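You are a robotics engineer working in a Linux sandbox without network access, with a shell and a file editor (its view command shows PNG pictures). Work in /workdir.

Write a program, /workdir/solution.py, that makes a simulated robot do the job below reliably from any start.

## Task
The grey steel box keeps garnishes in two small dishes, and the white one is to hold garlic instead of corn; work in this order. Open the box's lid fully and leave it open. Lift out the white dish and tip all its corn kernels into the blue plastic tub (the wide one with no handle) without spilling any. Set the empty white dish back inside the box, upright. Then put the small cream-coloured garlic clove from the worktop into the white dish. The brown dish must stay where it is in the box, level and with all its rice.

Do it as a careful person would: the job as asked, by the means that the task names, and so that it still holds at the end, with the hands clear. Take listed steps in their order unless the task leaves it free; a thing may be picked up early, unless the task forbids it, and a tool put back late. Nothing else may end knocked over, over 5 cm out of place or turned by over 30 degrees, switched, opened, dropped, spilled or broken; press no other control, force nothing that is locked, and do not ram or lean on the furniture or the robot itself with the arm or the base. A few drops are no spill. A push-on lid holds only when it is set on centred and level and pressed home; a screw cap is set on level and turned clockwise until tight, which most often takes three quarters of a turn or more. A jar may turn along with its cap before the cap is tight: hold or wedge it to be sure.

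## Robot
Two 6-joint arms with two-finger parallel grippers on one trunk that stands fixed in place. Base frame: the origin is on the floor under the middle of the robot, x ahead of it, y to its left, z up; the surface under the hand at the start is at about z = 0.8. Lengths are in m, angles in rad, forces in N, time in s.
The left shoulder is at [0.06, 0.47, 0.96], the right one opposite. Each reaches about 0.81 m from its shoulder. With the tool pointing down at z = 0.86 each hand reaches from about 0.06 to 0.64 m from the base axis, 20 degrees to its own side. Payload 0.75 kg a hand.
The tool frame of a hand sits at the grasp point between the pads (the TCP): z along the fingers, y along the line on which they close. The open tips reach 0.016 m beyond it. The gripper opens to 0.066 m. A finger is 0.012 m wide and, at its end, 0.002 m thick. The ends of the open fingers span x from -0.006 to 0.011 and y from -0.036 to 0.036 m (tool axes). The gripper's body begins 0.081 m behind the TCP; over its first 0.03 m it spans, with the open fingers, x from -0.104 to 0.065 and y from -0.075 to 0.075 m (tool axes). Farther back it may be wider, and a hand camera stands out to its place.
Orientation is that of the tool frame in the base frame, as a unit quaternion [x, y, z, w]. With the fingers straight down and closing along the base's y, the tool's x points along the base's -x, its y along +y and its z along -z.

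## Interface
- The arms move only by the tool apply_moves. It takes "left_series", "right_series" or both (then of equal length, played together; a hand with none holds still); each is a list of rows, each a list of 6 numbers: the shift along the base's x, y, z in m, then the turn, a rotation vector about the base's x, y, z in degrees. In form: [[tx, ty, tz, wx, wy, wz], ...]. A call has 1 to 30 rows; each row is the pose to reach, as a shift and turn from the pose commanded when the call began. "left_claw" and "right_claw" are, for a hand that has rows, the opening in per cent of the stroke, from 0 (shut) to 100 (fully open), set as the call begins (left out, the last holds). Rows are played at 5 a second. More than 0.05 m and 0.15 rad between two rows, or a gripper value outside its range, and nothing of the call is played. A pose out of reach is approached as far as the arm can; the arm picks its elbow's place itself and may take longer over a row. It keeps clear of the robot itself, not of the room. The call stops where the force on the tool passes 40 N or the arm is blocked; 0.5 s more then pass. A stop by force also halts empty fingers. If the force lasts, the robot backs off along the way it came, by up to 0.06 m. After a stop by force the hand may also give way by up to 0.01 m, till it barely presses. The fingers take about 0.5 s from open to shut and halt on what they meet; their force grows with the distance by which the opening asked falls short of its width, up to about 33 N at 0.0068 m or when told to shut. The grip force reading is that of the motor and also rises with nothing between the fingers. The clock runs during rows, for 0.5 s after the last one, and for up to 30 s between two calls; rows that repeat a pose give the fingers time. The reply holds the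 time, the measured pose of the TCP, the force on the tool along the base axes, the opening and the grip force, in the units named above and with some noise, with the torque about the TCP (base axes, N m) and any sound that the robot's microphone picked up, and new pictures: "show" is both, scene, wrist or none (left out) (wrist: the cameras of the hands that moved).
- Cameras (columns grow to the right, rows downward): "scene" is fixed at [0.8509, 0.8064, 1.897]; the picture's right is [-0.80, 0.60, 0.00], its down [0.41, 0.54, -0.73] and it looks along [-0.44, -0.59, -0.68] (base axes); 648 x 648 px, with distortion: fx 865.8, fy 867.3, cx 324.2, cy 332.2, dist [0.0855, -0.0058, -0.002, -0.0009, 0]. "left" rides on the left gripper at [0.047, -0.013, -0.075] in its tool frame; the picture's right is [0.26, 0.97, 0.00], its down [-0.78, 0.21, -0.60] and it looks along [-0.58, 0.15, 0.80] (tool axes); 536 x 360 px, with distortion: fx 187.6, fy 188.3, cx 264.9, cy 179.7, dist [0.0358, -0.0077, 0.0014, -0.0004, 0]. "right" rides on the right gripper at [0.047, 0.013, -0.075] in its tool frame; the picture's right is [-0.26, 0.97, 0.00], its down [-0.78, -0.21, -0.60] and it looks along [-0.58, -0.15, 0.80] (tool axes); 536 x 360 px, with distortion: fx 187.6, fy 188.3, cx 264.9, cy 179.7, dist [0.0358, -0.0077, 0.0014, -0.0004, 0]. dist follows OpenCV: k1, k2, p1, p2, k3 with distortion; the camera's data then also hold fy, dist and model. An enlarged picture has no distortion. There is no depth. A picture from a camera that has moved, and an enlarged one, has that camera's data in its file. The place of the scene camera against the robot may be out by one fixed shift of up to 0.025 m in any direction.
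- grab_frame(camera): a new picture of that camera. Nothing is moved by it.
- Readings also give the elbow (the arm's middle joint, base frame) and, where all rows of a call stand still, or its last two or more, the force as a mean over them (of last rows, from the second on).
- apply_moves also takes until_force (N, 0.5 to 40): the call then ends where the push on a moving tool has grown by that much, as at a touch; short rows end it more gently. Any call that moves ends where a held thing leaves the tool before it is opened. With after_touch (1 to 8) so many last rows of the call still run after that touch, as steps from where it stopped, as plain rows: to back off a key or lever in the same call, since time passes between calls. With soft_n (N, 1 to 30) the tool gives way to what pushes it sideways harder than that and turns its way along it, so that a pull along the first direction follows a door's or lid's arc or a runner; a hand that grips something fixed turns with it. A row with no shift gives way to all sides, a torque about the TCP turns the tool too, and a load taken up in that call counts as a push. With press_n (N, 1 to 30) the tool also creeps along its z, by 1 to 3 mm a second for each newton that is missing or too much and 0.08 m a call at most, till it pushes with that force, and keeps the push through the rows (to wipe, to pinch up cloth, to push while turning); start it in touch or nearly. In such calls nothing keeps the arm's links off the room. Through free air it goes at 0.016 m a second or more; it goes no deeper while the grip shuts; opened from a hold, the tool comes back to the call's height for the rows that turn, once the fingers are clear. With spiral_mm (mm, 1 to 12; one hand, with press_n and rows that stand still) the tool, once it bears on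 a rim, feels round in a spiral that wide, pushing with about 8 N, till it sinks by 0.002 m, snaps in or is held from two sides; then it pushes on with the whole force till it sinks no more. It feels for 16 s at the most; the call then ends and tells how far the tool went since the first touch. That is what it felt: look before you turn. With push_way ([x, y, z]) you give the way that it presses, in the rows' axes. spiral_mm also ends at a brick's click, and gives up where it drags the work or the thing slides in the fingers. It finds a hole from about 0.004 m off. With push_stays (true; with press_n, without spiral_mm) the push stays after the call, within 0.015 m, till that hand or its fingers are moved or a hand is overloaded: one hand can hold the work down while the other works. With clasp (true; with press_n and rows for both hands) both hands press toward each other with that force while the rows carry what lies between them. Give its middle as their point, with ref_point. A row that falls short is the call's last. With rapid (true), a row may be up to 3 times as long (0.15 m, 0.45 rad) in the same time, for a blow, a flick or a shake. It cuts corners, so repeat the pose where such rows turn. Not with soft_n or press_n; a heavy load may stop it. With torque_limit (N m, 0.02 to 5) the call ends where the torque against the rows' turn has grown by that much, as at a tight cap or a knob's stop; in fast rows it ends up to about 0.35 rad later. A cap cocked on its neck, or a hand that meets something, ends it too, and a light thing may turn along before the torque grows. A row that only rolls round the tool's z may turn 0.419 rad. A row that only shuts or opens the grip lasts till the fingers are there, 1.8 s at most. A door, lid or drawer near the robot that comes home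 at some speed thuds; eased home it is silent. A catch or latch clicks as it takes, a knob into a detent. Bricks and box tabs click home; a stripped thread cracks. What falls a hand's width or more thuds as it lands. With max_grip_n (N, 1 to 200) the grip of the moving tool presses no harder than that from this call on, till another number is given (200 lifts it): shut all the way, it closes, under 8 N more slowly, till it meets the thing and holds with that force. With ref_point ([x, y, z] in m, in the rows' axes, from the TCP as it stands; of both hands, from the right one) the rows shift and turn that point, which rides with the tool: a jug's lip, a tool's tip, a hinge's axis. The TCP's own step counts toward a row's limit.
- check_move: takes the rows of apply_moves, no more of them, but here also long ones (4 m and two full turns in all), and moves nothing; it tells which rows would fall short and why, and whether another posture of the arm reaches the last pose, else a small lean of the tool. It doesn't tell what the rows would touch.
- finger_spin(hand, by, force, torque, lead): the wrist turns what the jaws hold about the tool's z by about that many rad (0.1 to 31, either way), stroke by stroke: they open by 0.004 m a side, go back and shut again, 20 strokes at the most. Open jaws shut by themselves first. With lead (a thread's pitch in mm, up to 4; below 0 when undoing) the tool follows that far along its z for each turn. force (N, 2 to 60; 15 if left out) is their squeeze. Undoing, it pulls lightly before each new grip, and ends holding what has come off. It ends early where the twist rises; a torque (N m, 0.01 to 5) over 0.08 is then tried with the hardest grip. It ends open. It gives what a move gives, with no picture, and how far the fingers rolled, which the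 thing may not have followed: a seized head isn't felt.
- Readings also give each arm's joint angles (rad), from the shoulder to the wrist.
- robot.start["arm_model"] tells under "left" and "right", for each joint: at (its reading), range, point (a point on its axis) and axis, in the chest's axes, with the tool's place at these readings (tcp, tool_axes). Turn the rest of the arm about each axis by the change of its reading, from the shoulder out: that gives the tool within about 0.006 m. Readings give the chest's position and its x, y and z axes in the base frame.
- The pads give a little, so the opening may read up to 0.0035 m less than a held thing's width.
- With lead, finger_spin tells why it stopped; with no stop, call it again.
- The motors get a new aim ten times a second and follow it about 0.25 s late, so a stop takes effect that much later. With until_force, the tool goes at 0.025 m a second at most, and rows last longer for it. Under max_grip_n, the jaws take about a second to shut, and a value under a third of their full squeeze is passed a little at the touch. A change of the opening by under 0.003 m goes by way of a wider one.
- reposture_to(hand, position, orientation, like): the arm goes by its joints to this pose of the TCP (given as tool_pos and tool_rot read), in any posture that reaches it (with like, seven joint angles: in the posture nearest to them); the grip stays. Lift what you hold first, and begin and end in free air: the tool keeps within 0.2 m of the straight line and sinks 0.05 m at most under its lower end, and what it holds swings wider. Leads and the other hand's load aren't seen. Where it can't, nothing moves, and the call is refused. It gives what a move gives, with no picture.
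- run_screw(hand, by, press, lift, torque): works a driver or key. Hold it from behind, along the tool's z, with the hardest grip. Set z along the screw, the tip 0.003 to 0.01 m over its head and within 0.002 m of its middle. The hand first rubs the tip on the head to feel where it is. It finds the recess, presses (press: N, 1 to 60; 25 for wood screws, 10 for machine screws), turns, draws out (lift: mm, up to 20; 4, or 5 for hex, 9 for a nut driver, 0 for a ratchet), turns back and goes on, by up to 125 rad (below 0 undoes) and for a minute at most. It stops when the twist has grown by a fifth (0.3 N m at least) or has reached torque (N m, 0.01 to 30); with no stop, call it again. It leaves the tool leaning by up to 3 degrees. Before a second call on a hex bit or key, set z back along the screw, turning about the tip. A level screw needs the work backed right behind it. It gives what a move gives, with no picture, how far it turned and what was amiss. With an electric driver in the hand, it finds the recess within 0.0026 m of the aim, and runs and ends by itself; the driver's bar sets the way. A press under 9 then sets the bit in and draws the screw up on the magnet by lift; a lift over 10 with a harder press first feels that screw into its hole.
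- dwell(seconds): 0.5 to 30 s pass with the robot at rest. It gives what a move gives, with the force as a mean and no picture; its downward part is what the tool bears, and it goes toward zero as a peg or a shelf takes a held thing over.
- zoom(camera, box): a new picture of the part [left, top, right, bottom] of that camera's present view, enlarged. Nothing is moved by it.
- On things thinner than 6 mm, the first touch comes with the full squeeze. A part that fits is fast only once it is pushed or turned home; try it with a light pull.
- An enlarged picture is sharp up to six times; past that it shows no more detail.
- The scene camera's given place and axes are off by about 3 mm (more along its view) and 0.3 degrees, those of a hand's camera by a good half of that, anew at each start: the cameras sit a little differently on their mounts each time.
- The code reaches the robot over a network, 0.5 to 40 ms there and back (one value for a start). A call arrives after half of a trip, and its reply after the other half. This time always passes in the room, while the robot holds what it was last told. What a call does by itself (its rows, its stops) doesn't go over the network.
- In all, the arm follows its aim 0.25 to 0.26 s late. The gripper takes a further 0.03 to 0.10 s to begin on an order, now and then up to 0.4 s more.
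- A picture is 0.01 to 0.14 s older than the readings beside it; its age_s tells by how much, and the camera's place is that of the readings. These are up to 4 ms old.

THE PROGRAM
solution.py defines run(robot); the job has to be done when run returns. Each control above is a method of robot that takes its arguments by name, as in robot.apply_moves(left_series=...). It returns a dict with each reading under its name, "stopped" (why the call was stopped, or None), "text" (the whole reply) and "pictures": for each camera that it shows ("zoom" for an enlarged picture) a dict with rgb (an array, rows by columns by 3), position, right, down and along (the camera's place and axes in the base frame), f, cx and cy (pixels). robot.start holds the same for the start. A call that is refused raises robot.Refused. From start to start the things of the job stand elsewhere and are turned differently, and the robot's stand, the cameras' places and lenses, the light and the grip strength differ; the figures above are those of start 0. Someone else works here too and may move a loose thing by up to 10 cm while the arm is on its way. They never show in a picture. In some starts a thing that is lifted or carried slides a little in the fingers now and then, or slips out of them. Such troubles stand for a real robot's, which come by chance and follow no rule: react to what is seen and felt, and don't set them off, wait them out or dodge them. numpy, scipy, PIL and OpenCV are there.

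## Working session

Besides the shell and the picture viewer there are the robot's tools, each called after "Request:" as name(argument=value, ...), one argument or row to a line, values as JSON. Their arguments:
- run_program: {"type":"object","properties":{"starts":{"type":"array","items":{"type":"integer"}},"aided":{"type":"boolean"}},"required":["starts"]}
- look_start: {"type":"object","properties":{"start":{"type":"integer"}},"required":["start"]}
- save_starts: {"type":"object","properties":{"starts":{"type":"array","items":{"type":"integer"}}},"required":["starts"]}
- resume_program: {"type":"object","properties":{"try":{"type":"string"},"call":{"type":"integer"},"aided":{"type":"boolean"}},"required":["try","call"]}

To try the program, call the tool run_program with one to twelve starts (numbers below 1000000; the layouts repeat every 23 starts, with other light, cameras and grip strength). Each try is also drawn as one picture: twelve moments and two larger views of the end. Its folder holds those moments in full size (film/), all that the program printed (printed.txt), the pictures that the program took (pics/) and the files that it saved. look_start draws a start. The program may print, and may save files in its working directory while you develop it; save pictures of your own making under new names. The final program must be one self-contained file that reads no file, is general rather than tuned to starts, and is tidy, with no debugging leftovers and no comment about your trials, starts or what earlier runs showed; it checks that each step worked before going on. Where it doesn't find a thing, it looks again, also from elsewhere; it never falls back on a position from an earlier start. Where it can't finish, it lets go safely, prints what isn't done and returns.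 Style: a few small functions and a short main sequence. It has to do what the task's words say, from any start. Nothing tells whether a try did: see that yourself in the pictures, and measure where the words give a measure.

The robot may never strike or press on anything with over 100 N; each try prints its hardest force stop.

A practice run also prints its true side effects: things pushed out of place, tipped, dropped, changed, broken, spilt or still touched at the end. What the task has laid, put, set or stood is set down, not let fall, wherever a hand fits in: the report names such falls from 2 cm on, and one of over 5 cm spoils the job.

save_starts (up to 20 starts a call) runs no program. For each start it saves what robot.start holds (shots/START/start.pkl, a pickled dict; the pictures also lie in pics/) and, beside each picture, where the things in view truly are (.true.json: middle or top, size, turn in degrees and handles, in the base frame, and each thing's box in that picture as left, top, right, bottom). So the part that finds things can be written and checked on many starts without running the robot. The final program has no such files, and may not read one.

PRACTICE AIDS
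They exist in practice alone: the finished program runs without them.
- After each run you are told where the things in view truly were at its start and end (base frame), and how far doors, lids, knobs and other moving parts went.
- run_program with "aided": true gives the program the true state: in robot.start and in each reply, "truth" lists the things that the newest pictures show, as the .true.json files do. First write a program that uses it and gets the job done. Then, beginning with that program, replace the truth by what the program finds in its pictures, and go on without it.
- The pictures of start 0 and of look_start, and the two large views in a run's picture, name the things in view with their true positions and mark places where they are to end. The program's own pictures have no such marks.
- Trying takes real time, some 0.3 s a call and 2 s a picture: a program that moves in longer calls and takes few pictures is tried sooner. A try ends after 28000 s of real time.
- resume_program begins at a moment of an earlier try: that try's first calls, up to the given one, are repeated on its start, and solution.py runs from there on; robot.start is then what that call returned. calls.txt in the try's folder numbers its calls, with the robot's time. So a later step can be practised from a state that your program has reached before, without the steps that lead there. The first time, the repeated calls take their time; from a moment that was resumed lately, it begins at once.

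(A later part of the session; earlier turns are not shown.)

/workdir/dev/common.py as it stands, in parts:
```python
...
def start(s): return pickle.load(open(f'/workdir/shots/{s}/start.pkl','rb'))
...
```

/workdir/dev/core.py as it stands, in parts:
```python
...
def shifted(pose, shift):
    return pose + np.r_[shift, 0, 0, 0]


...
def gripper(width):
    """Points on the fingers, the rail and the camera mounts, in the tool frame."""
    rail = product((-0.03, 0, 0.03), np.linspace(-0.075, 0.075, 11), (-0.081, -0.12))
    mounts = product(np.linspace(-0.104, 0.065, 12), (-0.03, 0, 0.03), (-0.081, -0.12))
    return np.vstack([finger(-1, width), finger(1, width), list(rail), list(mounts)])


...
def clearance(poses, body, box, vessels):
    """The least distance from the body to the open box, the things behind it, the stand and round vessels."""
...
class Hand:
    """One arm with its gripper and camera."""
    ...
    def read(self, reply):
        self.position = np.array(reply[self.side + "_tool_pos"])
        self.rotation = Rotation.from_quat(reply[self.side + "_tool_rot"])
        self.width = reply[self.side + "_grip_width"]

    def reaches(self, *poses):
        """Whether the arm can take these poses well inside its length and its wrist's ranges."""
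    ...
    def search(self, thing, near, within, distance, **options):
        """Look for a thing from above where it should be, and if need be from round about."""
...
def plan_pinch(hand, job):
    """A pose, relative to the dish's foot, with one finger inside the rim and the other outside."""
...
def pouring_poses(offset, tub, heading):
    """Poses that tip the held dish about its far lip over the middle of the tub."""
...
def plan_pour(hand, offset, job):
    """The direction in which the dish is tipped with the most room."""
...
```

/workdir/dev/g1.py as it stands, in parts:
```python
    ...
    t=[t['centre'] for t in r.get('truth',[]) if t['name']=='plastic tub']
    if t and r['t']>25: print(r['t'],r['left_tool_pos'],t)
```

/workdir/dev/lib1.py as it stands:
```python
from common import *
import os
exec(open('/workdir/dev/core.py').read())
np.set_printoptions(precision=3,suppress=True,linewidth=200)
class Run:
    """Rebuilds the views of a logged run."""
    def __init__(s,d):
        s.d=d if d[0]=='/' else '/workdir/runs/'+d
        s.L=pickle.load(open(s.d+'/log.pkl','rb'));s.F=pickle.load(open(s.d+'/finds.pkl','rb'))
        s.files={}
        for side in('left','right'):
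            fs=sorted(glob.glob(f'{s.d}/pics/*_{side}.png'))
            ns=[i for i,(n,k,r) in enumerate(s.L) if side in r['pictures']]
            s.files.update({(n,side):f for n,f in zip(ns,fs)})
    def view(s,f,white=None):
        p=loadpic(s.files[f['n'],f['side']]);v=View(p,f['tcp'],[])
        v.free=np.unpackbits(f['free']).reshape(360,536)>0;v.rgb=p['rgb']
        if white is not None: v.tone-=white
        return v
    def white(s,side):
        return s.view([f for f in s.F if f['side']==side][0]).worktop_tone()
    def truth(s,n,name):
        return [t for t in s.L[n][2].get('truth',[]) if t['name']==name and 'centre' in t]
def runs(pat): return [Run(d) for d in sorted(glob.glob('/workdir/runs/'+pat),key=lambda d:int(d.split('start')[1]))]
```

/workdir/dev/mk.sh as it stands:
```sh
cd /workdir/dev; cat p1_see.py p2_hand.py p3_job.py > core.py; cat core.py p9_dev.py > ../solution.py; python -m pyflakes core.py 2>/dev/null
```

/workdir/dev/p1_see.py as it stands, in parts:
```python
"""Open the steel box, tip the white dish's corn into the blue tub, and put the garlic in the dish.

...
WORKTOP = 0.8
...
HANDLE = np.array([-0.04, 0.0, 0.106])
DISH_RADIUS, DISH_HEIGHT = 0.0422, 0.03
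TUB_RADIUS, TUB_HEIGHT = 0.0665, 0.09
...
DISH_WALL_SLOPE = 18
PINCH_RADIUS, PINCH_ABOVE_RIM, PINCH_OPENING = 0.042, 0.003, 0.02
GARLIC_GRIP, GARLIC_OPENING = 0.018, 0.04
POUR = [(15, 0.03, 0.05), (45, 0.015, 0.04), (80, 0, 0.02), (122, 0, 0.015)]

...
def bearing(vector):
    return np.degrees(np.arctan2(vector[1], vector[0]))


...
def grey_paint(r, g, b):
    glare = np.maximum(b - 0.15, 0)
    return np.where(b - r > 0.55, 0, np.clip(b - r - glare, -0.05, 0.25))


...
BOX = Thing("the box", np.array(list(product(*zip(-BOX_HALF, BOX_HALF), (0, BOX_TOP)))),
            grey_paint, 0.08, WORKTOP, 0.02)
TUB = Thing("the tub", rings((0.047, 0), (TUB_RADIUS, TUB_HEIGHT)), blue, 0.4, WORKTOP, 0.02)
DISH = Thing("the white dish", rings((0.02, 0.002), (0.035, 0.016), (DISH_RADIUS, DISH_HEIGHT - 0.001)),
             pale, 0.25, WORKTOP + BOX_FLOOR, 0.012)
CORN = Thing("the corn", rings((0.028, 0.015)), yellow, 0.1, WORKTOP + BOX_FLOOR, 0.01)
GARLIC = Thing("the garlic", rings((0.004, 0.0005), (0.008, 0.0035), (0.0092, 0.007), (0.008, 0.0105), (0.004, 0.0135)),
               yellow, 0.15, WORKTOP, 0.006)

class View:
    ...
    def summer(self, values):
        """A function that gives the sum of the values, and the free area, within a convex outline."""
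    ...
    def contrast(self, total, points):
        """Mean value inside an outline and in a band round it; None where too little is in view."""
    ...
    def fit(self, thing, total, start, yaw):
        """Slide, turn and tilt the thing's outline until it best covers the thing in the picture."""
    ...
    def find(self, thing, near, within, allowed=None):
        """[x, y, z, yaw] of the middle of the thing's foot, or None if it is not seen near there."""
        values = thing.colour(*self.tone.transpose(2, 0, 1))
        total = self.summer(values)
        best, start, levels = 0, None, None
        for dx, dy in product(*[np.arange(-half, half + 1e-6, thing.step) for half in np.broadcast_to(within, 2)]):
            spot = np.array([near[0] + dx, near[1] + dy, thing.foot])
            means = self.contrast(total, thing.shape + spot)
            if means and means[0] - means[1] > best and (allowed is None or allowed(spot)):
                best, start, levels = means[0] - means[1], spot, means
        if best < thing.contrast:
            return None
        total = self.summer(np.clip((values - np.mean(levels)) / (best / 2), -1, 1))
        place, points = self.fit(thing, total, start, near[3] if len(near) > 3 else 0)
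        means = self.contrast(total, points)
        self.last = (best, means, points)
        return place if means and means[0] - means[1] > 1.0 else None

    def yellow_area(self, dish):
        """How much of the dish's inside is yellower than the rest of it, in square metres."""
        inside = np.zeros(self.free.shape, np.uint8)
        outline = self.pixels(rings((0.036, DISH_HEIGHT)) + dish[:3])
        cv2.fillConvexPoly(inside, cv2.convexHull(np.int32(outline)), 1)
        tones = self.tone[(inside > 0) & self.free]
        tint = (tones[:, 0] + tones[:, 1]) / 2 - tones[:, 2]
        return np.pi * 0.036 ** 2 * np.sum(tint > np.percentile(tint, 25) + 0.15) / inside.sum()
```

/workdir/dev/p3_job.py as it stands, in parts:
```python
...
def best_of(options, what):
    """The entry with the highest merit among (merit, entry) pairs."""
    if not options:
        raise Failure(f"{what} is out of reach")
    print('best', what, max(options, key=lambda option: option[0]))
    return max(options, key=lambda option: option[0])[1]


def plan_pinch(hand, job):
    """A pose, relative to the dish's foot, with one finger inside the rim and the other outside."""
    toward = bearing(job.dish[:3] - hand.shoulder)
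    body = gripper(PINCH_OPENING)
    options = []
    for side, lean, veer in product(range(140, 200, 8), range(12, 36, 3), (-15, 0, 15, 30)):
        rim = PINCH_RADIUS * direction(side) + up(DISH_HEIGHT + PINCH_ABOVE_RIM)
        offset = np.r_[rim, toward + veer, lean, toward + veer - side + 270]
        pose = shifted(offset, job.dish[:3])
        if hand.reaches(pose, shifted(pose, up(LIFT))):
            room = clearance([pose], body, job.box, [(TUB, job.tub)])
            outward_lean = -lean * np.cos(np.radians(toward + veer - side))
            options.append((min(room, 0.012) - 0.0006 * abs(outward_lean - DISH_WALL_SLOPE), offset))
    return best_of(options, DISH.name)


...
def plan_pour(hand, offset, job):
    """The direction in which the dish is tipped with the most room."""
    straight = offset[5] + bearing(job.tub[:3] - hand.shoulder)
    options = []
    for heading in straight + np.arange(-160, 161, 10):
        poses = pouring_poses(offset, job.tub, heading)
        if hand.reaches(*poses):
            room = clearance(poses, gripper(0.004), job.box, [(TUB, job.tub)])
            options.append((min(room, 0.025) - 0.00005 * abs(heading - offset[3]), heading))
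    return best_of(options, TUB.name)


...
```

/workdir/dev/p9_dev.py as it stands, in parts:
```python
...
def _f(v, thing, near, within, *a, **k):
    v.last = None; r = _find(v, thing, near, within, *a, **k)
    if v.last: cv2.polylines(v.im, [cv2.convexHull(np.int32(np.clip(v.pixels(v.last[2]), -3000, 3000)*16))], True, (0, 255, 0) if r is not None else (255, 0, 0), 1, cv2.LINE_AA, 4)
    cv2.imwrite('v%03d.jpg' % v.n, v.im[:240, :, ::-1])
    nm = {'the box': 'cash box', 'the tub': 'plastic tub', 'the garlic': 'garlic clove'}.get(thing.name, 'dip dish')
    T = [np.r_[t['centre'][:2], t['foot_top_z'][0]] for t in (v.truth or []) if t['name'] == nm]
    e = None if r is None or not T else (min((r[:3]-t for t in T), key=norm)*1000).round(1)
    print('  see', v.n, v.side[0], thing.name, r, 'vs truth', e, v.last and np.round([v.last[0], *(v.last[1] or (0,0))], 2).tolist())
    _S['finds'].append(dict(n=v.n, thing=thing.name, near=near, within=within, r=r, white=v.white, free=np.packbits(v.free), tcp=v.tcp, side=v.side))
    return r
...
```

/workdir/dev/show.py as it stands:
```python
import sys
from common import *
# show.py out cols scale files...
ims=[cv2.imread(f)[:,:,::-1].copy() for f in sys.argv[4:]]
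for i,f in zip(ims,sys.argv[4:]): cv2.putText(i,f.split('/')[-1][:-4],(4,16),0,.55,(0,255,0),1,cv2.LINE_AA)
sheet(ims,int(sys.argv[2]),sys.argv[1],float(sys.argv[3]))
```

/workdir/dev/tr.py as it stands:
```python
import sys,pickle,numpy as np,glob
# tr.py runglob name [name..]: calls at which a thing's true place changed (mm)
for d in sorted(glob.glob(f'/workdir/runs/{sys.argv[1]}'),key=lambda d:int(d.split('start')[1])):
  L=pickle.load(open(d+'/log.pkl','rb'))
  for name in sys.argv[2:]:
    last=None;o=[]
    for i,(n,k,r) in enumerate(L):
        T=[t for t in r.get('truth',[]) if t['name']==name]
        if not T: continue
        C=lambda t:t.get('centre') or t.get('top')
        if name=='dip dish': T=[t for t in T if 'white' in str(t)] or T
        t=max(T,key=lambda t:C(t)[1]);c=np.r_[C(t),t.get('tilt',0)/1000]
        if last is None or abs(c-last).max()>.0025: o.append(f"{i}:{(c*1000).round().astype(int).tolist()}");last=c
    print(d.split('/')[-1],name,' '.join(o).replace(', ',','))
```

```bash
cd /workdir/dev; cat > t2.py <<'E'
from lib1 import *
import sys,builtins
class Fake:
    def __init__(s,st): s.start=st
out=[]
def print(*a): out.append(a)
for s in range(23):
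    T=truth(s);L=Hand(Fake(start(s)),'left');R=Hand(Fake(start(s)),'right')
    g=lambda n:np.r_[T[n]['centre'][:2],.8,0]
    job=SimpleNamespace(box=g('cash box'),tub=g('plastic tub'));job.dish=job.box+[0,.058,.008,0];job.other_dish=job.box+[0,-.058,.004,0]
    line=f'{s} box{(job.box[:2]*100).round().astype(int)} tub{(job.tub[:2]*100).round().astype(int)}'
    try:
        o=plan_pinch(L,job);line+=f' | side {bearing(o)%360:.0f} {o[3:].round().astype(int)} room {clearance([shifted(o,job.dish[:3])],gripper(PINCH_OPENING),job.box,[(TUB,job.tub)])*1000:.0f}'
        h=plan_pour(L,o,job);line+=f' pour {h:.0f} {clearance(pouring_poses(o,job.tub,h),gripper(.004),job.box,[(TUB,job.tub)])*1000:.0f}'
    except Failure as e: line+=str(e)
    builtins.print(line)
E
python t2.py
```

```text
best the white dish (np.float64(0.006516940695144201), array([ -0.04 ,   0.012,   0.033, -55.17 ,  21.   ,  50.83 ]))
best the tub (np.float64(0.019048201784483458), np.float64(-142.11511548057075))
0 box[ 43 -12] tub[37 18] | side 164 [-55  21  51] room 8 pour -142 23
best the white dish (np.float64(0.006516759298454703), array([ -0.04 ,   0.012,   0.033, -55.189,  21.   ,  50.811]))
best the tub (np.float64(0.018216033085296582), np.float64(80.4902565344816))
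1 box[ 43 -12] tub[34 24] | side 164 [-55  21  51] room 8 pour 80 30
best the white dish (np.float64(0.005436155858872735), array([ -0.04 ,   0.012,   0.033, -51.703,  24.   ,  54.297]))
best the tub (np.float64(0.005244371444929805), np.float64(-135.11488535928424))
2 box[ 48 -12] tub[47 13] | side 164 [-52  24  54] room 6 pour -135 9
best the white dish (np.float64(0.00651700795622653), array([ -0.04 ,   0.012,   0.033, -55.162,  21.   ,  50.838]))
best the tub (np.float64(0.021022147030410655), np.float64(-134.71931674609237))
3 box[ 43 -12] tub[40 12] | side 164 [-55  21  51] room 8 pour -135 30
best the white dish (np.float64(0.005906515637743963), array([ -0.04 ,   0.012,   0.033, -52.504,  18.   ,  53.496]))
best the tub (np.float64(0.020579479233418605), np.float64(-140.91427677902044))
4 box[43 -7] tub[39 14] | side 164 [-53  18  53] room 8 pour -141 28
best the white dish (np.float64(0.0065169611539084805), array([ -0.04 ,   0.012,   0.033, -55.167,  21.   ,  50.833]))
best the tub (np.float64(0.0178604251452522), np.float64(-138.7279617570956))
5 box[ 43 -12] tub[36 22] | side 164 [-55  21  51] room 8 pour -139 22
best the white dish (np.float64(0.006516779805221621), array([ -0.04 ,   0.012,   0.033, -55.187,  21.   ,  50.813]))
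best the tub (np.float64(0.0012143934174769413), np.float64(-130.73445355280222))
6 box[ 43 -12] tub[44 14] | side 164 [-55  21  51] room 8 pour -131 5
best the white dish (np.float64(0.006540883930613261), array([ -0.04 ,   0.012,   0.033, -52.504,  21.   ,  53.496]))
best the tub (np.float64(0.02071359400759367), np.float64(-138.2319812955191))
7 box[43 -7] tub[31 25] | side 164 [-53  21  53] room 7 pour -138 26
best the white dish (np.float64(0.006516800302275304), array([ -0.04 ,   0.012,   0.033, -55.185,  21.   ,  50.815]))
best the tub (np.float64(0.017543399083589165), np.float64(93.9473589371355))
8 box[ 43 -12] tub[36 15] | side 164 [-55  21  51] room 8 pour 94 30
best the white dish (np.float64(0.006541127793847512), array([ -0.04 ,   0.012,   0.033, -52.476,  21.   ,  53.524]))
best the tub (np.float64(0.020888640158471458), np.float64(-134.70287438786957))
9 box[43 -7] tub[37 23] | side 164 [-52  21  54] room 7 pour -135 28
best the white dish (np.float64(0.004334431831384451), array([ -0.042,   0.006,   0.033, -72.559,  30.   ,  25.441]))
best the tub (np.float64(0.005668708868830787), np.float64(-119.8837864309975))
10 box[ 43 -17] tub[45 19] | side 172 [-73  30  25] room 7 pour -120 8
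best the white dish (np.float64(0.006541063100121485), array([ -0.04 ,   0.012,   0.033, -52.483,  21.   ,  53.517]))
best the tub (np.float64(0.021597082047748302), np.float64(-120.54151587722598))
11 box[43 -7] tub[40 32] | side 164 [-52  21  54] room 7 pour -121 31
best the white dish (np.float64(0.004334431831384451), array([ -0.042,   0.006,   0.033, -72.559,  30.   ,  25.441]))
best the tub (np.float64(0.02224371643302621), np.float64(-127.68442313233533))
12 box[ 43 -17] tub[37 18] | side 172 [-73  30  25] room 7 pour -128 31
best the white dish (np.float64(0.006540963743258615), array([ -0.04 ,   0.012,   0.033, -52.495,  21.   ,  53.505]))
best the tub (np.float64(-0.009165539059882558), np.float64(-135.84275753680342))
13 box[43 -7] tub[44 16] | side 164 [-52  21  54] room 7 pour -136 -5
best the white dish (np.float64(0.005435808310097293), array([ -0.04 ,   0.012,   0.033, -51.713,  24.   ,  54.287]))
best the tub (np.float64(0.021213308628802077), np.float64(-127.44645894329592))
14 box[ 48 -12] tub[41 25] | side 164 [-52  24  54] room 6 pour -127 33
best the white dish (np.float64(0.004334258224433731), array([ -0.042,   0.006,   0.033, -72.554,  30.   ,  25.446]))
best the tub (np.float64(0.01796621914854741), np.float64(68.12132187517891))
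15 box[ 43 -17] tub[32 19] | side 172 [-73  30  25] room 7 pour 68 31
best the white dish (np.float64(0.006516779805221621), array([ -0.04 ,   0.012,   0.033, -55.187,  21.   ,  50.813]))
best the tub (np.float64(0.0070893177443409755), np.float64(-127.83733583903634))
16 box[ 43 -12] tub[43 17] | side 164 [-55  21  51] room 8 pour -128 11
best the white dish (np.float64(0.0065410134197308265), array([ -0.04 ,   0.012,   0.033, -52.489,  21.   ,  53.511]))
best the tub (np.float64(0.021202583267105564), np.float64(-128.4372338595288))
17 box[43 -7] tub[33 30] | side 164 [-52  21  54] room 7 pour -128 26
best the white dish (np.float64(0.006540948689336453), array([ -0.04 ,   0.012,   0.033, -52.496,  21.   ,  53.504]))
best the tub (np.float64(0.020977491601992533), np.float64(-132.94654753503346))
18 box[43 -7] tub[34 26] | side 164 [-52  21  54] room 7 pour -133 26
best the white dish (np.float64(0.006541177469796444), array([ -0.04 ,   0.012,   0.033, -52.47 ,  21.   ,  53.53 ]))
best the tub (np.float64(0.020984978746370855), np.float64(-132.7703583603711))
19 box[43 -7] tub[32 28] | side 164 [-52  21  54] room 7 pour -133 26
best the white dish (np.float64(0.0065661542887822414), array([ -0.04 ,   0.012,   0.033, -49.414,  21.   ,  56.586]))
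best the tub (np.float64(-0.01101165324736958), np.float64(-116.16458516204288))
20 box[43 -2] tub[46 30] | side 164 [-49  21  57] room 7 pour -116 -8
best the white dish (np.float64(0.005435474265516462), array([ -0.04 ,   0.012,   0.033, -51.722,  24.   ,  54.278]))
best the tub (np.float64(0.021092845528780747), np.float64(-129.86479854434526))
21 box[ 48 -12] tub[42 22] | side 164 [-52  24  54] room 6 pour -130 33
best the white dish (np.float64(0.006541048070685316), array([ -0.04 ,   0.012,   0.033, -52.485,  21.   ,  53.515]))
best the tub (np.float64(0.021301898905742807), np.float64(-126.44691602377497))
22 box[43 -7] tub[37 29] | side 164 [-52  21  54] room 7 pour -126 31
```

```bash
cd /workdir/dev; cat > t3.py <<'E'
from lib1 import *
import lib1,builtins
class Fake:
    def __init__(s,st): s.start=st
lib1.print=lambda *a:None
L=Hand(Fake(start(0)),'left')
for box,tub in (([.43,-.07],[.44,.16]),([.43,-.02],[.46,.30]),([.43,-.17],[.45,.19]),([.43,-.12],[.47,.12]),([.43,-.12],[.28,.12])):
    job=SimpleNamespace(box=np.r_[box,.8,0],tub=np.r_[tub,.8,0]);job.dish=job.box+[0,.058,.008,0]
    o=plan_pinch(L,job);print(box,tub,o[3:].round())
    line=''
    for h in range(-220,200,20):
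        P=pouring_poses(o,job.tub,h)
        r=[L.reaches(p) for p in P]
        if sum(r)>=3: line+=f' {h}:'+','.join(('%.0f'%(1000*clearance([p],gripper(.004),job.box,[(TUB,job.tub)])) if ok else 'X') for p,ok in zip(P,r))
    print(line)
E
python t3.py; python show.py /tmp/a.png 2 1 ../runs/013_start20/film/*0[5678]*.png 2>&1 | tail -1; ls ../runs/013_start20/film ../runs/013_start20/pics | grep -v "left\|right"
```

```text
[0.43, -0.07] [0.44, 0.16] [-52.  21.  54.]
 -200:-15,25,46,X -180:-15,X,52,31 -160:X,38,61,31 -140:-13,41,70,21 -120:8,36,67,X 40:2,-25,-77,X 60:-4,-25,-67,-106 80:-5,-22,-55,-71 100:X,-15,-31,-25 160:-15,25,46,X 180:-15,X,52,31
[0.43, -0.02] [0.46, 0.3] [-49.  21.  57.]
 -220:-26,-2,22,X -180:-29,8,31,X -160:-17,X,40,32 -140:X,24,50,32 -120:-10,19,45,32 -100:2,18,22,X 40:-3,-23,-78,X 60:-5,-23,-72,X 80:-11,-23,-64,-91 100:-13,-20,-49,-44 120:-22,-11,-12,9 140:-26,-2,22,X 180:-29,8,31,X
[0.43, -0.17] [0.45, 0.19] [-73.  30.  25.]
 -160:-28,24,59,31 -140:-12,26,61,31 -120:9,33,61,31 -100:20,28,38,X 40:4,-25,-83,X 60:-6,-25,-78,-98 80:-20,-21,-62,-74 100:X,-18,-24,-27 120:X,0,-7,25
[0.43, -0.12] [0.47, 0.12] [-55.  21.  51.]
 -160:X,10,31,30 -140:-14,18,42,22 -120:-11,17,38,X 80:X,-27,-72,-101 100:X,-23,-60,-54
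[0.43, -0.12] [0.28, 0.12] [-55.  21.  51.]
 -220:55,78,68,X -200:55,X,68,22 -180:X,78,68,22 -160:55,78,68,22 -140:55,78,68,X -120:55,78,68,X 0:55,78,68,X 20:55,78,68,X 40:55,78,68,30 60:55,78,68,30 80:55,78,68,30 100:55,78,68,30 140:55,78,68,X 160:55,X,68,22 180:X,78,68,22
../runs/013_start20/film:
00_0s.png
01_12s.png
02_33s.png
03_45s.png
04_58s.png
05_72s.png
06_93s.png
07_102s.png
08_119s.png
09_137s.png
10_167s.png
11_182s.png

../runs/013_start20/pics:
000_scene.json
000_scene.png
063_scene.json
063_scene.png
```

```bash
cd /workdir/dev; python - <<'E'
s=open('p1_see.py').read()
old=s[s.index("        if best < thing.contrast:"):s.index("    def yellow_area")]
new='''        if best < thing.contrast / 2:
            return None
        evidence = self.summer(np.clip((values - np.mean(levels)) / (best / 2), -1, 1))
        place, self.outline = self.fit(thing, evidence, start, near[3] if len(near) > 3 else 0)
        means = self.contrast(total, self.outline)
        self.last = (best, means, self.outline)
        return place if means and means[0] - means[1] > thing.contrast else None

'''
s=s.replace(old,new).replace("np.maximum(b - 0.15, 0)","np.maximum(b - 0.2, 0)").replace("np.clip(b - r - glare, -0.05, 0.25)","np.clip(b - r - glare, 0, 0.3)")
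open('p1_see.py','w').write(s)
E
sh mk.sh; cat > t4.py <<'E'
from lib1 import *
import sys,time
TH={t.name:t for t in(BOX,TUB,DISH,CORN,GARLIC)}
NM={'the box':'cash box','the tub':'plastic tub','the garlic':'garlic clove'}
want=sys.argv[2]
for R in runs(sys.argv[1]):
    o=[]
    for f in R.F:
        if want not in f['thing']: continue
        th=TH[f['thing']];v=R.view(f,R.white(f['side']));v.last=None
        if want=='garlic' and f['n']==R.F[-1]['n']: th=th._replace(foot=.808)
        T=[np.r_[t['centre'][:2],t['foot_top_z'][0]] for t in R.truth(f['n'],NM.get(th.name,'dip dish'))]
        tub=R.truth(f['n'],'plastic tub');ok=lambda s:want!='garlic' or not tub or norm(s[:2]-tub[0]['centre'][:2])>.06
        r=v.find(th._replace(contrast=.02),f['near'],f['within'],ok)
        e='-' if r is None or not T else ','.join('%.0f'%x for x in 1000*min((r[:3]-t for t in T),key=norm))
        o.append(f"({e})%.0f/%.0f"%(100*v.last[0],100*(v.last[1][0]-v.last[1][1])) if v.last and v.last[1] else 'none')
        if len(o)>=int(sys.argv[3]): break
    print(R.d[-7:],' '.join(o))
E
for w in box garlic dish; do echo $w; python t4.py '01[23]*' $w 6; done
```

```text
box
_start0 (4,-4,-3)18/19 (1,-5,-2)20/20 (4,7,-5)20/21 (5,6,-0)21/23
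_start2 (-2,-8,-4)18/20 (-3,-10,0)17/19 (3,-10,-5)18/19 (4,-1,-4)19/21 (3,-1,-4)21/21
_start4 (2,-2,-4)18/19 (1,-2,-5)19/20 (1,4,-5)20/21 (-5,-2,-4)19/21 (0,-3,-4)19/20 (-2,-1,-4)18/19
_start7 (1,3,-4)21/23 (3,3,-3)23/24 (3,1,-4)18/20 (5,-5,-3)21/21
start10 (-13,-5,3)16/18 (-3,2,2)16/18 (-2,8,-1)18/20 (1,-2,2)18/19
start15 (14,-1,-7)18/19 (5,-2,-7)17/18 (-2,10,-2)17/19 (2,0,6)18/19
start16 (-2,8,-3)20/22 (3,10,-4)21/22 (1,-10,-5)21/22 (1,-2,-3)21/22
start20 (6,-3,-3)21/21 (5,-3,-3)22/23 (3,-7,-11)16/18 (-0,2,-6)19/20
start22 (6,7,-4)22/23 (7,5,-4)20/21 (-2,-7,-6)19/21 (4,2,1)21/22 (4,2,-1)21/22
garlic
_start0 (0,-9,-2)26/30 (-1,10,-5)26/31 (-0,8,-7)22/33 (-1,4,-8)24/34 (7,6,-12)20/29
_start2 (9,-7,-9)24/26 (7,-14,-7)26/31 (10,-11,-10)31/32 none (12,-18,-1)15/25 (4,-14,-3)17/32
_start4 
_start7 (-8,11,-9)24/32 (7,9,-5)27/30 (4,6,-2)24/34 (-2,9,-2)29/32 (15,1,-11)26/30
start10 (-24,-12,-6)31/33 (-8,9,-3)25/32 (-5,15,-4)26/35 (-4,10,-3)31/32 (2,10,-11)26/32
start15 (8,3,-4)28/29 (-13,16,-5)30/33 (-13,11,-5)23/34 none (14,4,1)29/30 (-13,16,-4)22/33
start16 
start20 (8,-2,-10)22/28 (8,1,-7)25/31 (2,-3,-5)20/33 (3,-4,-5)33/33 (16,-3,-14)23/31
start22 (-14,32,-7)18/26 (11,5,-8)21/29 (4,3,-2)22/33 (3,1,-2)32/35 (11,-0,-17)25/30
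dish
_start0 (-5,-5,5)56/62 (-5,-6,5)48/61 (-3,-4,5)44/57 (-3,-3,2)44/51 (-5,-5,4)62/73 (-3,5,1)62/73
_start2 (-11,-8,7)50/64 (-12,-7,7)54/65 (-4,-5,5)39/57 (-3,-3,4)46/61 (-11,-8,6)60/74 (0,-8,-0)71/77
_start4 
_start7 (-5,2,3)58/63 (-5,2,4)62/63 (-2,3,3)55/59 (-1,5,1)49/56 (-4,3,3)75/76 (-7,5,4)62/74
start10 (-11,1,9)48/64 (-11,1,10)45/63 (4,-10,16)32/39 (1,4,13)33/53 (-9,-1,9)53/72 (-5,4,5)52/70
start15 (-4,-0,1)58/63 (-3,-1,0)50/58 (-4,-0,-2)47/55 (-4,0,-3)55/63 (-2,-1,-0)67/74 (-9,7,5)57/71
start16 (-4,12,2)57/64 (-3,9,4)55/60 (2,13,4)42/56 (4,14,3)47/51 (7,3,-24)50/60 (7,9,-26)51/66
start20 (2,-5,5)44/59 (1,-6,4)44/59 (-2,-3,4)45/61 (-3,-2,3)49/58 (1,-5,3)60/71 (2,2,2)65/79
start22 (-1,3,4)51/59 (-1,2,4)51/60 (-0,8,4)49/57 (0,8,2)49/51 (-2,2,3)63/71 (-1,4,3)55/69
```

```bash
cd /workdir/dev; grep "see.*dish" ../runs/013_start10/mylog.txt | cut -c1-60 | head -4; sed -n 33,48p ../runs/013_start10/mylog.txt | cut -c1-130; python show.py /tmp/a.png 2 1.2 ../runs/013_start10/v03[5-9].jpg ../runs/013_start10/v04[0-6].jpg  ../runs/013_start15/v03[5-9].jpg
```

```text
  see 29 l the white dish [ 0.4162 -0.1155  0.8134  1.4683] 
  see 33 l the white dish [ 0.4162 -0.1146  0.8144  3.2918] 
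  see 36 l the white dish [ 0.4271 -0.1132  0.8174  2.0776] 
  see 38 l the white dish [ 0.4286 -0.1113  0.817   2.7369] 
  see 33 l the white dish [ 0.4162 -0.1146  0.8144  3.2918] vs truth [-11.8   1.4  10.4] [0.46, 0.8, -0.87]
best the white dish (0.002226441196920532, array([ -0.0384,   0.0171,   0.033 , -73.648 ,  27.    ,  40.352 ]))
34 l t72 to [ 0.3779 -0.0975  0.9324] [-74.  27.  40.] err [-3.   1.4 -2.9] F [ 4. -8.  7.] w 0.0202  
35 l t72 to [ 0.3808 -0.0989  0.9354] [-74.  27.  40.] err [-3.4  2.5 -8.2] F [-17.  27.  -6.] w 0.0202  
  see 36 l the white dish [ 0.4271 -0.1132  0.8174  2.0776] vs truth [-0.9  2.8 13.4] [0.33, 0.6, -0.96]
37 l t74 to [ 0.3922 -0.0987  0.8884] [-74.  27.  40.] err [-2.6  0.9 -2.4] F [ 4. -5.  5.] w 0.0202  
  see 38 l the white dish [ 0.4286 -0.1113  0.817   2.7369] vs truth [ 0.6  4.7 13. ] [0.34, 0.76, -0.85]
39 l t77 to [ 0.3928 -0.0951  0.8523] [-74.  27.  40.] err [-3.  -1.   0.9] F [  7. -11.   8.] w 0.0197  
40 l t77 to [ 0.3932 -0.0932  0.8491] [-74.  27.  40.] err [-3.3 -3.3  4.3] F [ 13. -21.  13.] w 0.0192  
41 l t78 to [ 0.3935 -0.0909  0.8457] [-74.  27.  40.] err [-3.7 -5.3  8.1] F [ 13. -24.  13.] w 0.0187  
42 l t80 to [ 0.3935 -0.0909  0.8457] [-74.  27.  40.] err [-4.  -3.6  4.5] F [  5. -11.  10.] w 0.0022  
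43 l t83 to [ 0.3935 -0.0909  0.9757] [-74.  27.  40.] err [ -3.3   1.7 -22.5] F [-6. 10. -7.] w 0.0021  
best the tub (0.00041486568976916664, -126.42054680823219)
44 l t86 to [0.4577 0.1546 0.9748] [-126.   12.   40.] err [ -0.7  -2.6 -22.7] F [ 22. -16.  -1.] w 0.0021  
  see 45 l the tub [ 0.4533  0.1856  0.8003 -2.131 ] vs truth [ 2.3 -7.4  0.3] [0.61, 0.83, -0.98]
46 l t90 to [0.4322 0.2122 0.9791] [-126.  -53.   40.] err [-1.5 -0.1 -1.7] F [ 0. -1.  3.] w 0.0021  
```

View /tmp/a.png

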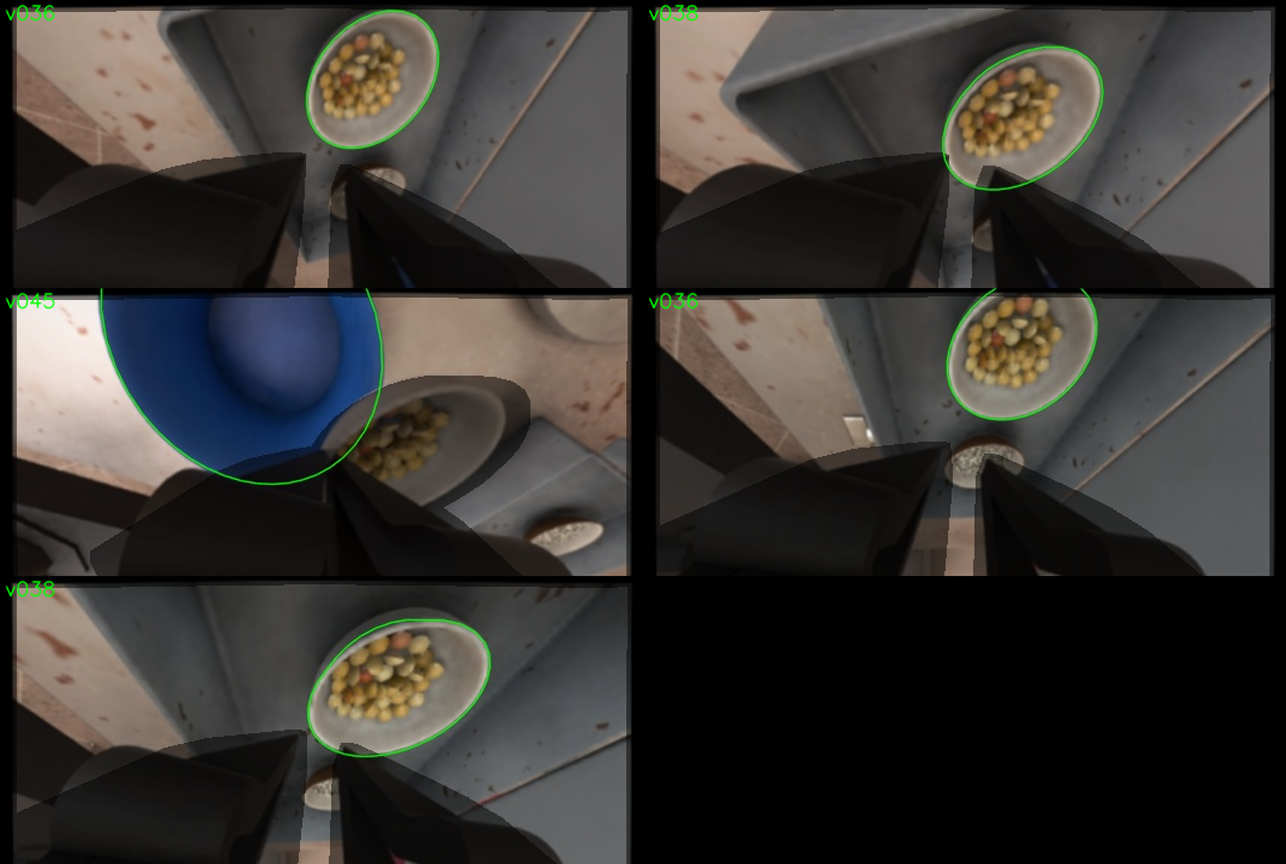

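```bash
cd /workdir/dev
python - <<'E'
s=open('p1_see.py').read()
s=s.replace("grey_paint, 0.08,","grey_paint, 0.1,").replace("pale, 0.25,","pale, 0.28,").replace("yellow, 0.15, WORKTOP","yellow, 0.18, WORKTOP")
s=s.replace("PINCH_RADIUS, PINCH_ABOVE_RIM, PINCH_OPENING = 0.042, 0.003, 0.02","PINCH_RADIUS, PINCH_ABOVE_RIM, PINCH_OPENING = 0.0415, 0.003, 0.017")
s=s.replace("POUR = [(15, 0.03, 0.05), (45, 0.015, 0.04),","POUR = [(15, 0.06, 0.05), (45, 0.03, 0.04),")
s=s.replace("DISH_RADIUS, DISH_HEIGHT = 0.0422, 0.03","DISH_RADIUS, DISH_HEIGHT, DISH_OFF_MIDDLE = 0.0422, 0.03, 0.057")
open('p1_see.py','w').write(s)
s=open('p3_job.py').read()
s=s.replace("product(range(140, 200, 8), range(12, 36, 3), (-15, 0, 15, 30))","product(range(156, 200, 8), range(9, 36, 3), (-30, -15, 0, 15, 30))")
s=s.replace("min(room, 0.012) - 0.0006 *","min(room, 0.014) - 0.0003 *")
s=s.replace("np.arange(-160, 161, 10)","np.arange(-160, 161, 5)")
s=s.replace("    print('best', what, max(options, key=lambda option: option[0]))\n","")
open('p3_job.py','w').write(s)
E
sh mk.sh; python t2.py | sed -n '1p;3p;5p;7p;11p;13,16p;21,23p'
```

```text
0 box[ 43 -12] tub[37 18] | side 172 [-85  18  13] room 14 pour -135 17
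2 box[ 48 -12] tub[47 13] | side 172 [-82  27  16] room 11 pour -138 26
4 box[43 -7] tub[39 14] | side 172 [-68   9  30] room 14 pour -144 14
6 box[ 43 -12] tub[44 14] | side 172 [-85  18  13] room 14 pour -134 17
10 box[ 43 -17] tub[45 19] | side 172 [-73  30  25] room 9 pour -120 22
12 box[ 43 -17] tub[37 18] | side 172 [-73  30  25] room 9 pour -128 31
13 box[43 -7] tub[44 16] | side 172 [-82  18  16] room 14 pour -149 17
14 box[ 48 -12] tub[41 25] | side 172 [-82  27  16] room 11 pour -115 26
15 box[ 43 -17] tub[32 19] | side 172 [-73  30  25] room 9 pour 63 25
20 box[43 -2] tub[46 30] | side 172 [-79  15  19] room 14 pour -119 16
21 box[ 48 -12] tub[42 22] | side 172 [-82  27  16] room 11 pour -118 26
22 box[43 -7] tub[37 29] | side 172 [-82  18  16] room 14 pour -124 17
```

```bash
cd /workdir/dev; cat > t5.py <<'E'
from lib1 import *
import re
for R in runs('01[23]*'):
    T=open(R.d+'/mylog.txt').read().split('\n')
    k=[i for i,l in enumerate(T) if l.startswith('best the white')]
    if not k: continue
    off=np.array(eval(T[k[0]].split('array(')[1].split(')')[0]))
    rest=T[k[0]:];j=[i for i,l in enumerate(rest) if re.search(r'w 0.00[0-9]',l)][0]
    n=int(rest[j].split()[0]);f=[f for f in R.F if f['n']<n and 'dish' in f['thing']][-1]
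    d=[t for t in R.truth(f['n'],'dip dish')];d=max(d,key=lambda t:t['centre'][1])['centre'];b=R.truth(f['n'],'cash box')[0]['centre']
    box=np.r_[f['r'][:2]+np.subtract(b,d)[:2],f['r'][2]-.004,0]
    rp=R.L[n-1][2];pose=np.r_[rp['left_tool_pos'],off[3:]]
    print(R.d[-7:],'side %.0f'%(bearing(off)%360),off[3:].round(),'room plan %.1f reached %.1f'%(1000*clearance([shifted(off,f['r'][:3])],gripper(.02),box,[]),1000*clearance([pose],gripper(.02),box,[])),'w',rp['left_grip_width'],'dz %.1f'%(1000*(pose[2]-f['r'][2]-off[2])),'tilt',[max(R.truth(m,'dip dish'),key=lambda t:t['centre'][1])['tilt'] for m in(n,n+1)],'outw %.0f'%(-off[4]*np.cos(np.radians(off[3]-bearing(off)))))
E
python t5.py
```

```text
_start0 side 148 [-41.  18.  81.] room plan 0.1 reached -1.0 w 0.0201 dz -1.1 tilt [3, 1] outw 18
_start2 side 164 [-68.  27.  38.] room plan 5.4 reached 5.7 w 0.0198 dz 0.6 tilt [0, 6] outw 17
_start7 side 140 [-23.  18. 107.] room plan 0.8 reached 0.7 w 0.02 dz -0.5 tilt [2, 1] outw 17
start10 side 156 [-74.  27.  40.] room plan 1.0 reached 2.1 w 0.0187 dz 3.8 tilt [4, 1] outw 17
start15 side 172 [-73.  30.  25.] room plan 4.8 reached 5.6 w 0.0202 dz 0.7 tilt [1, 4] outw 13
start16 side 140 [-41.  15.  89.] room plan -0.4 reached 1.4 w 0.0185 dz 5.8 tilt [8, 4] outw 15
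start20 side 156 [-19.  18.  95.] room plan 0.5 reached 1.3 w 0.0199 dz 0.2 tilt [2, 2] outw 18
start22 side 148 [-38.  18.  84.] room plan 0.5 reached 2.8 w 0.0187 dz 2.1 tilt [5, 1] outw 18
```

```bash
cd /workdir/dev; cat > t6.py <<'E'
from lib1 import *
import sys
for R in runs(sys.argv[1]):
    F=[(norm(r[s+'_ft_force']),i,s[0]) for i,(n,k,r) in enumerate(R.L) for s in('left','right') if s+'_ft_force' in r]
    print(R.d[-7:],[(round(a),b,c) for a,b,c in sorted(F)[-4:]],[(i,r['stopped'][:70]) for i,(n,k,r) in enumerate(R.L) if r.get('stopped')])
E
python t6.py '01[123]*'; grep -h yellow ../runs/013*/mylog.txt | tr '\n' ' '
```

```text
_start0 [(10, 5, 'r'), (15, 3, 'r'), (16, 4, 'r'), (28, 5, 'l')] []
_start0 [(29, 26, 'l'), (29, 5, 'l'), (31, 86, 'r'), (31, 28, 'l')] []
_start2 [(15, 4, 'r'), (18, 1, 'l'), (18, 3, 'r'), (31, 5, 'l')] []
_start2 [(32, 20, 'r'), (33, 24, 'r'), (33, 79, 'r'), (34, 63, 'r')] []
_start4 [(32, 9, 'l'), (32, 19, 'l'), (33, 33, 'l'), (34, 5, 'l')] []
_start4 [(14, 2, 'l'), (16, 3, 'l'), (20, 3, 'r'), (21, 1, 'l')] []
_start7 [(30, 63, 'r'), (31, 64, 'r'), (33, 10, 'r'), (37, 67, 'r')] []
start10 [(33, 24, 'l'), (34, 26, 'l'), (34, 51, 'l'), (35, 28, 'l')] []
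start10 [(10, 5, 'r'), (13, 4, 'r'), (16, 3, 'r'), (32, 5, 'l')] []
start15 [(31, 35, 'l'), (31, 10, 'r'), (32, 24, 'l'), (33, 49, 'l')] []
start16 [(32, 36, 'l'), (33, 41, 'l'), (34, 42, 'l'), (35, 5, 'l')] [(52, 'stopped in row 20 (left hand): the held thing left the tool; the comma')]
start20 [(31, 28, 'l'), (32, 85, 'l'), (34, 84, 'l'), (36, 18, 'r')] []
start22 [(30, 29, 'l'), (31, 62, 'l'), (32, 5, 'l'), (32, 87, 'l')] []
yellow 0.0 yellow 0.0 yellow 0.0 yellow 0.0 yellow 0.0 yellow 0.0 
```

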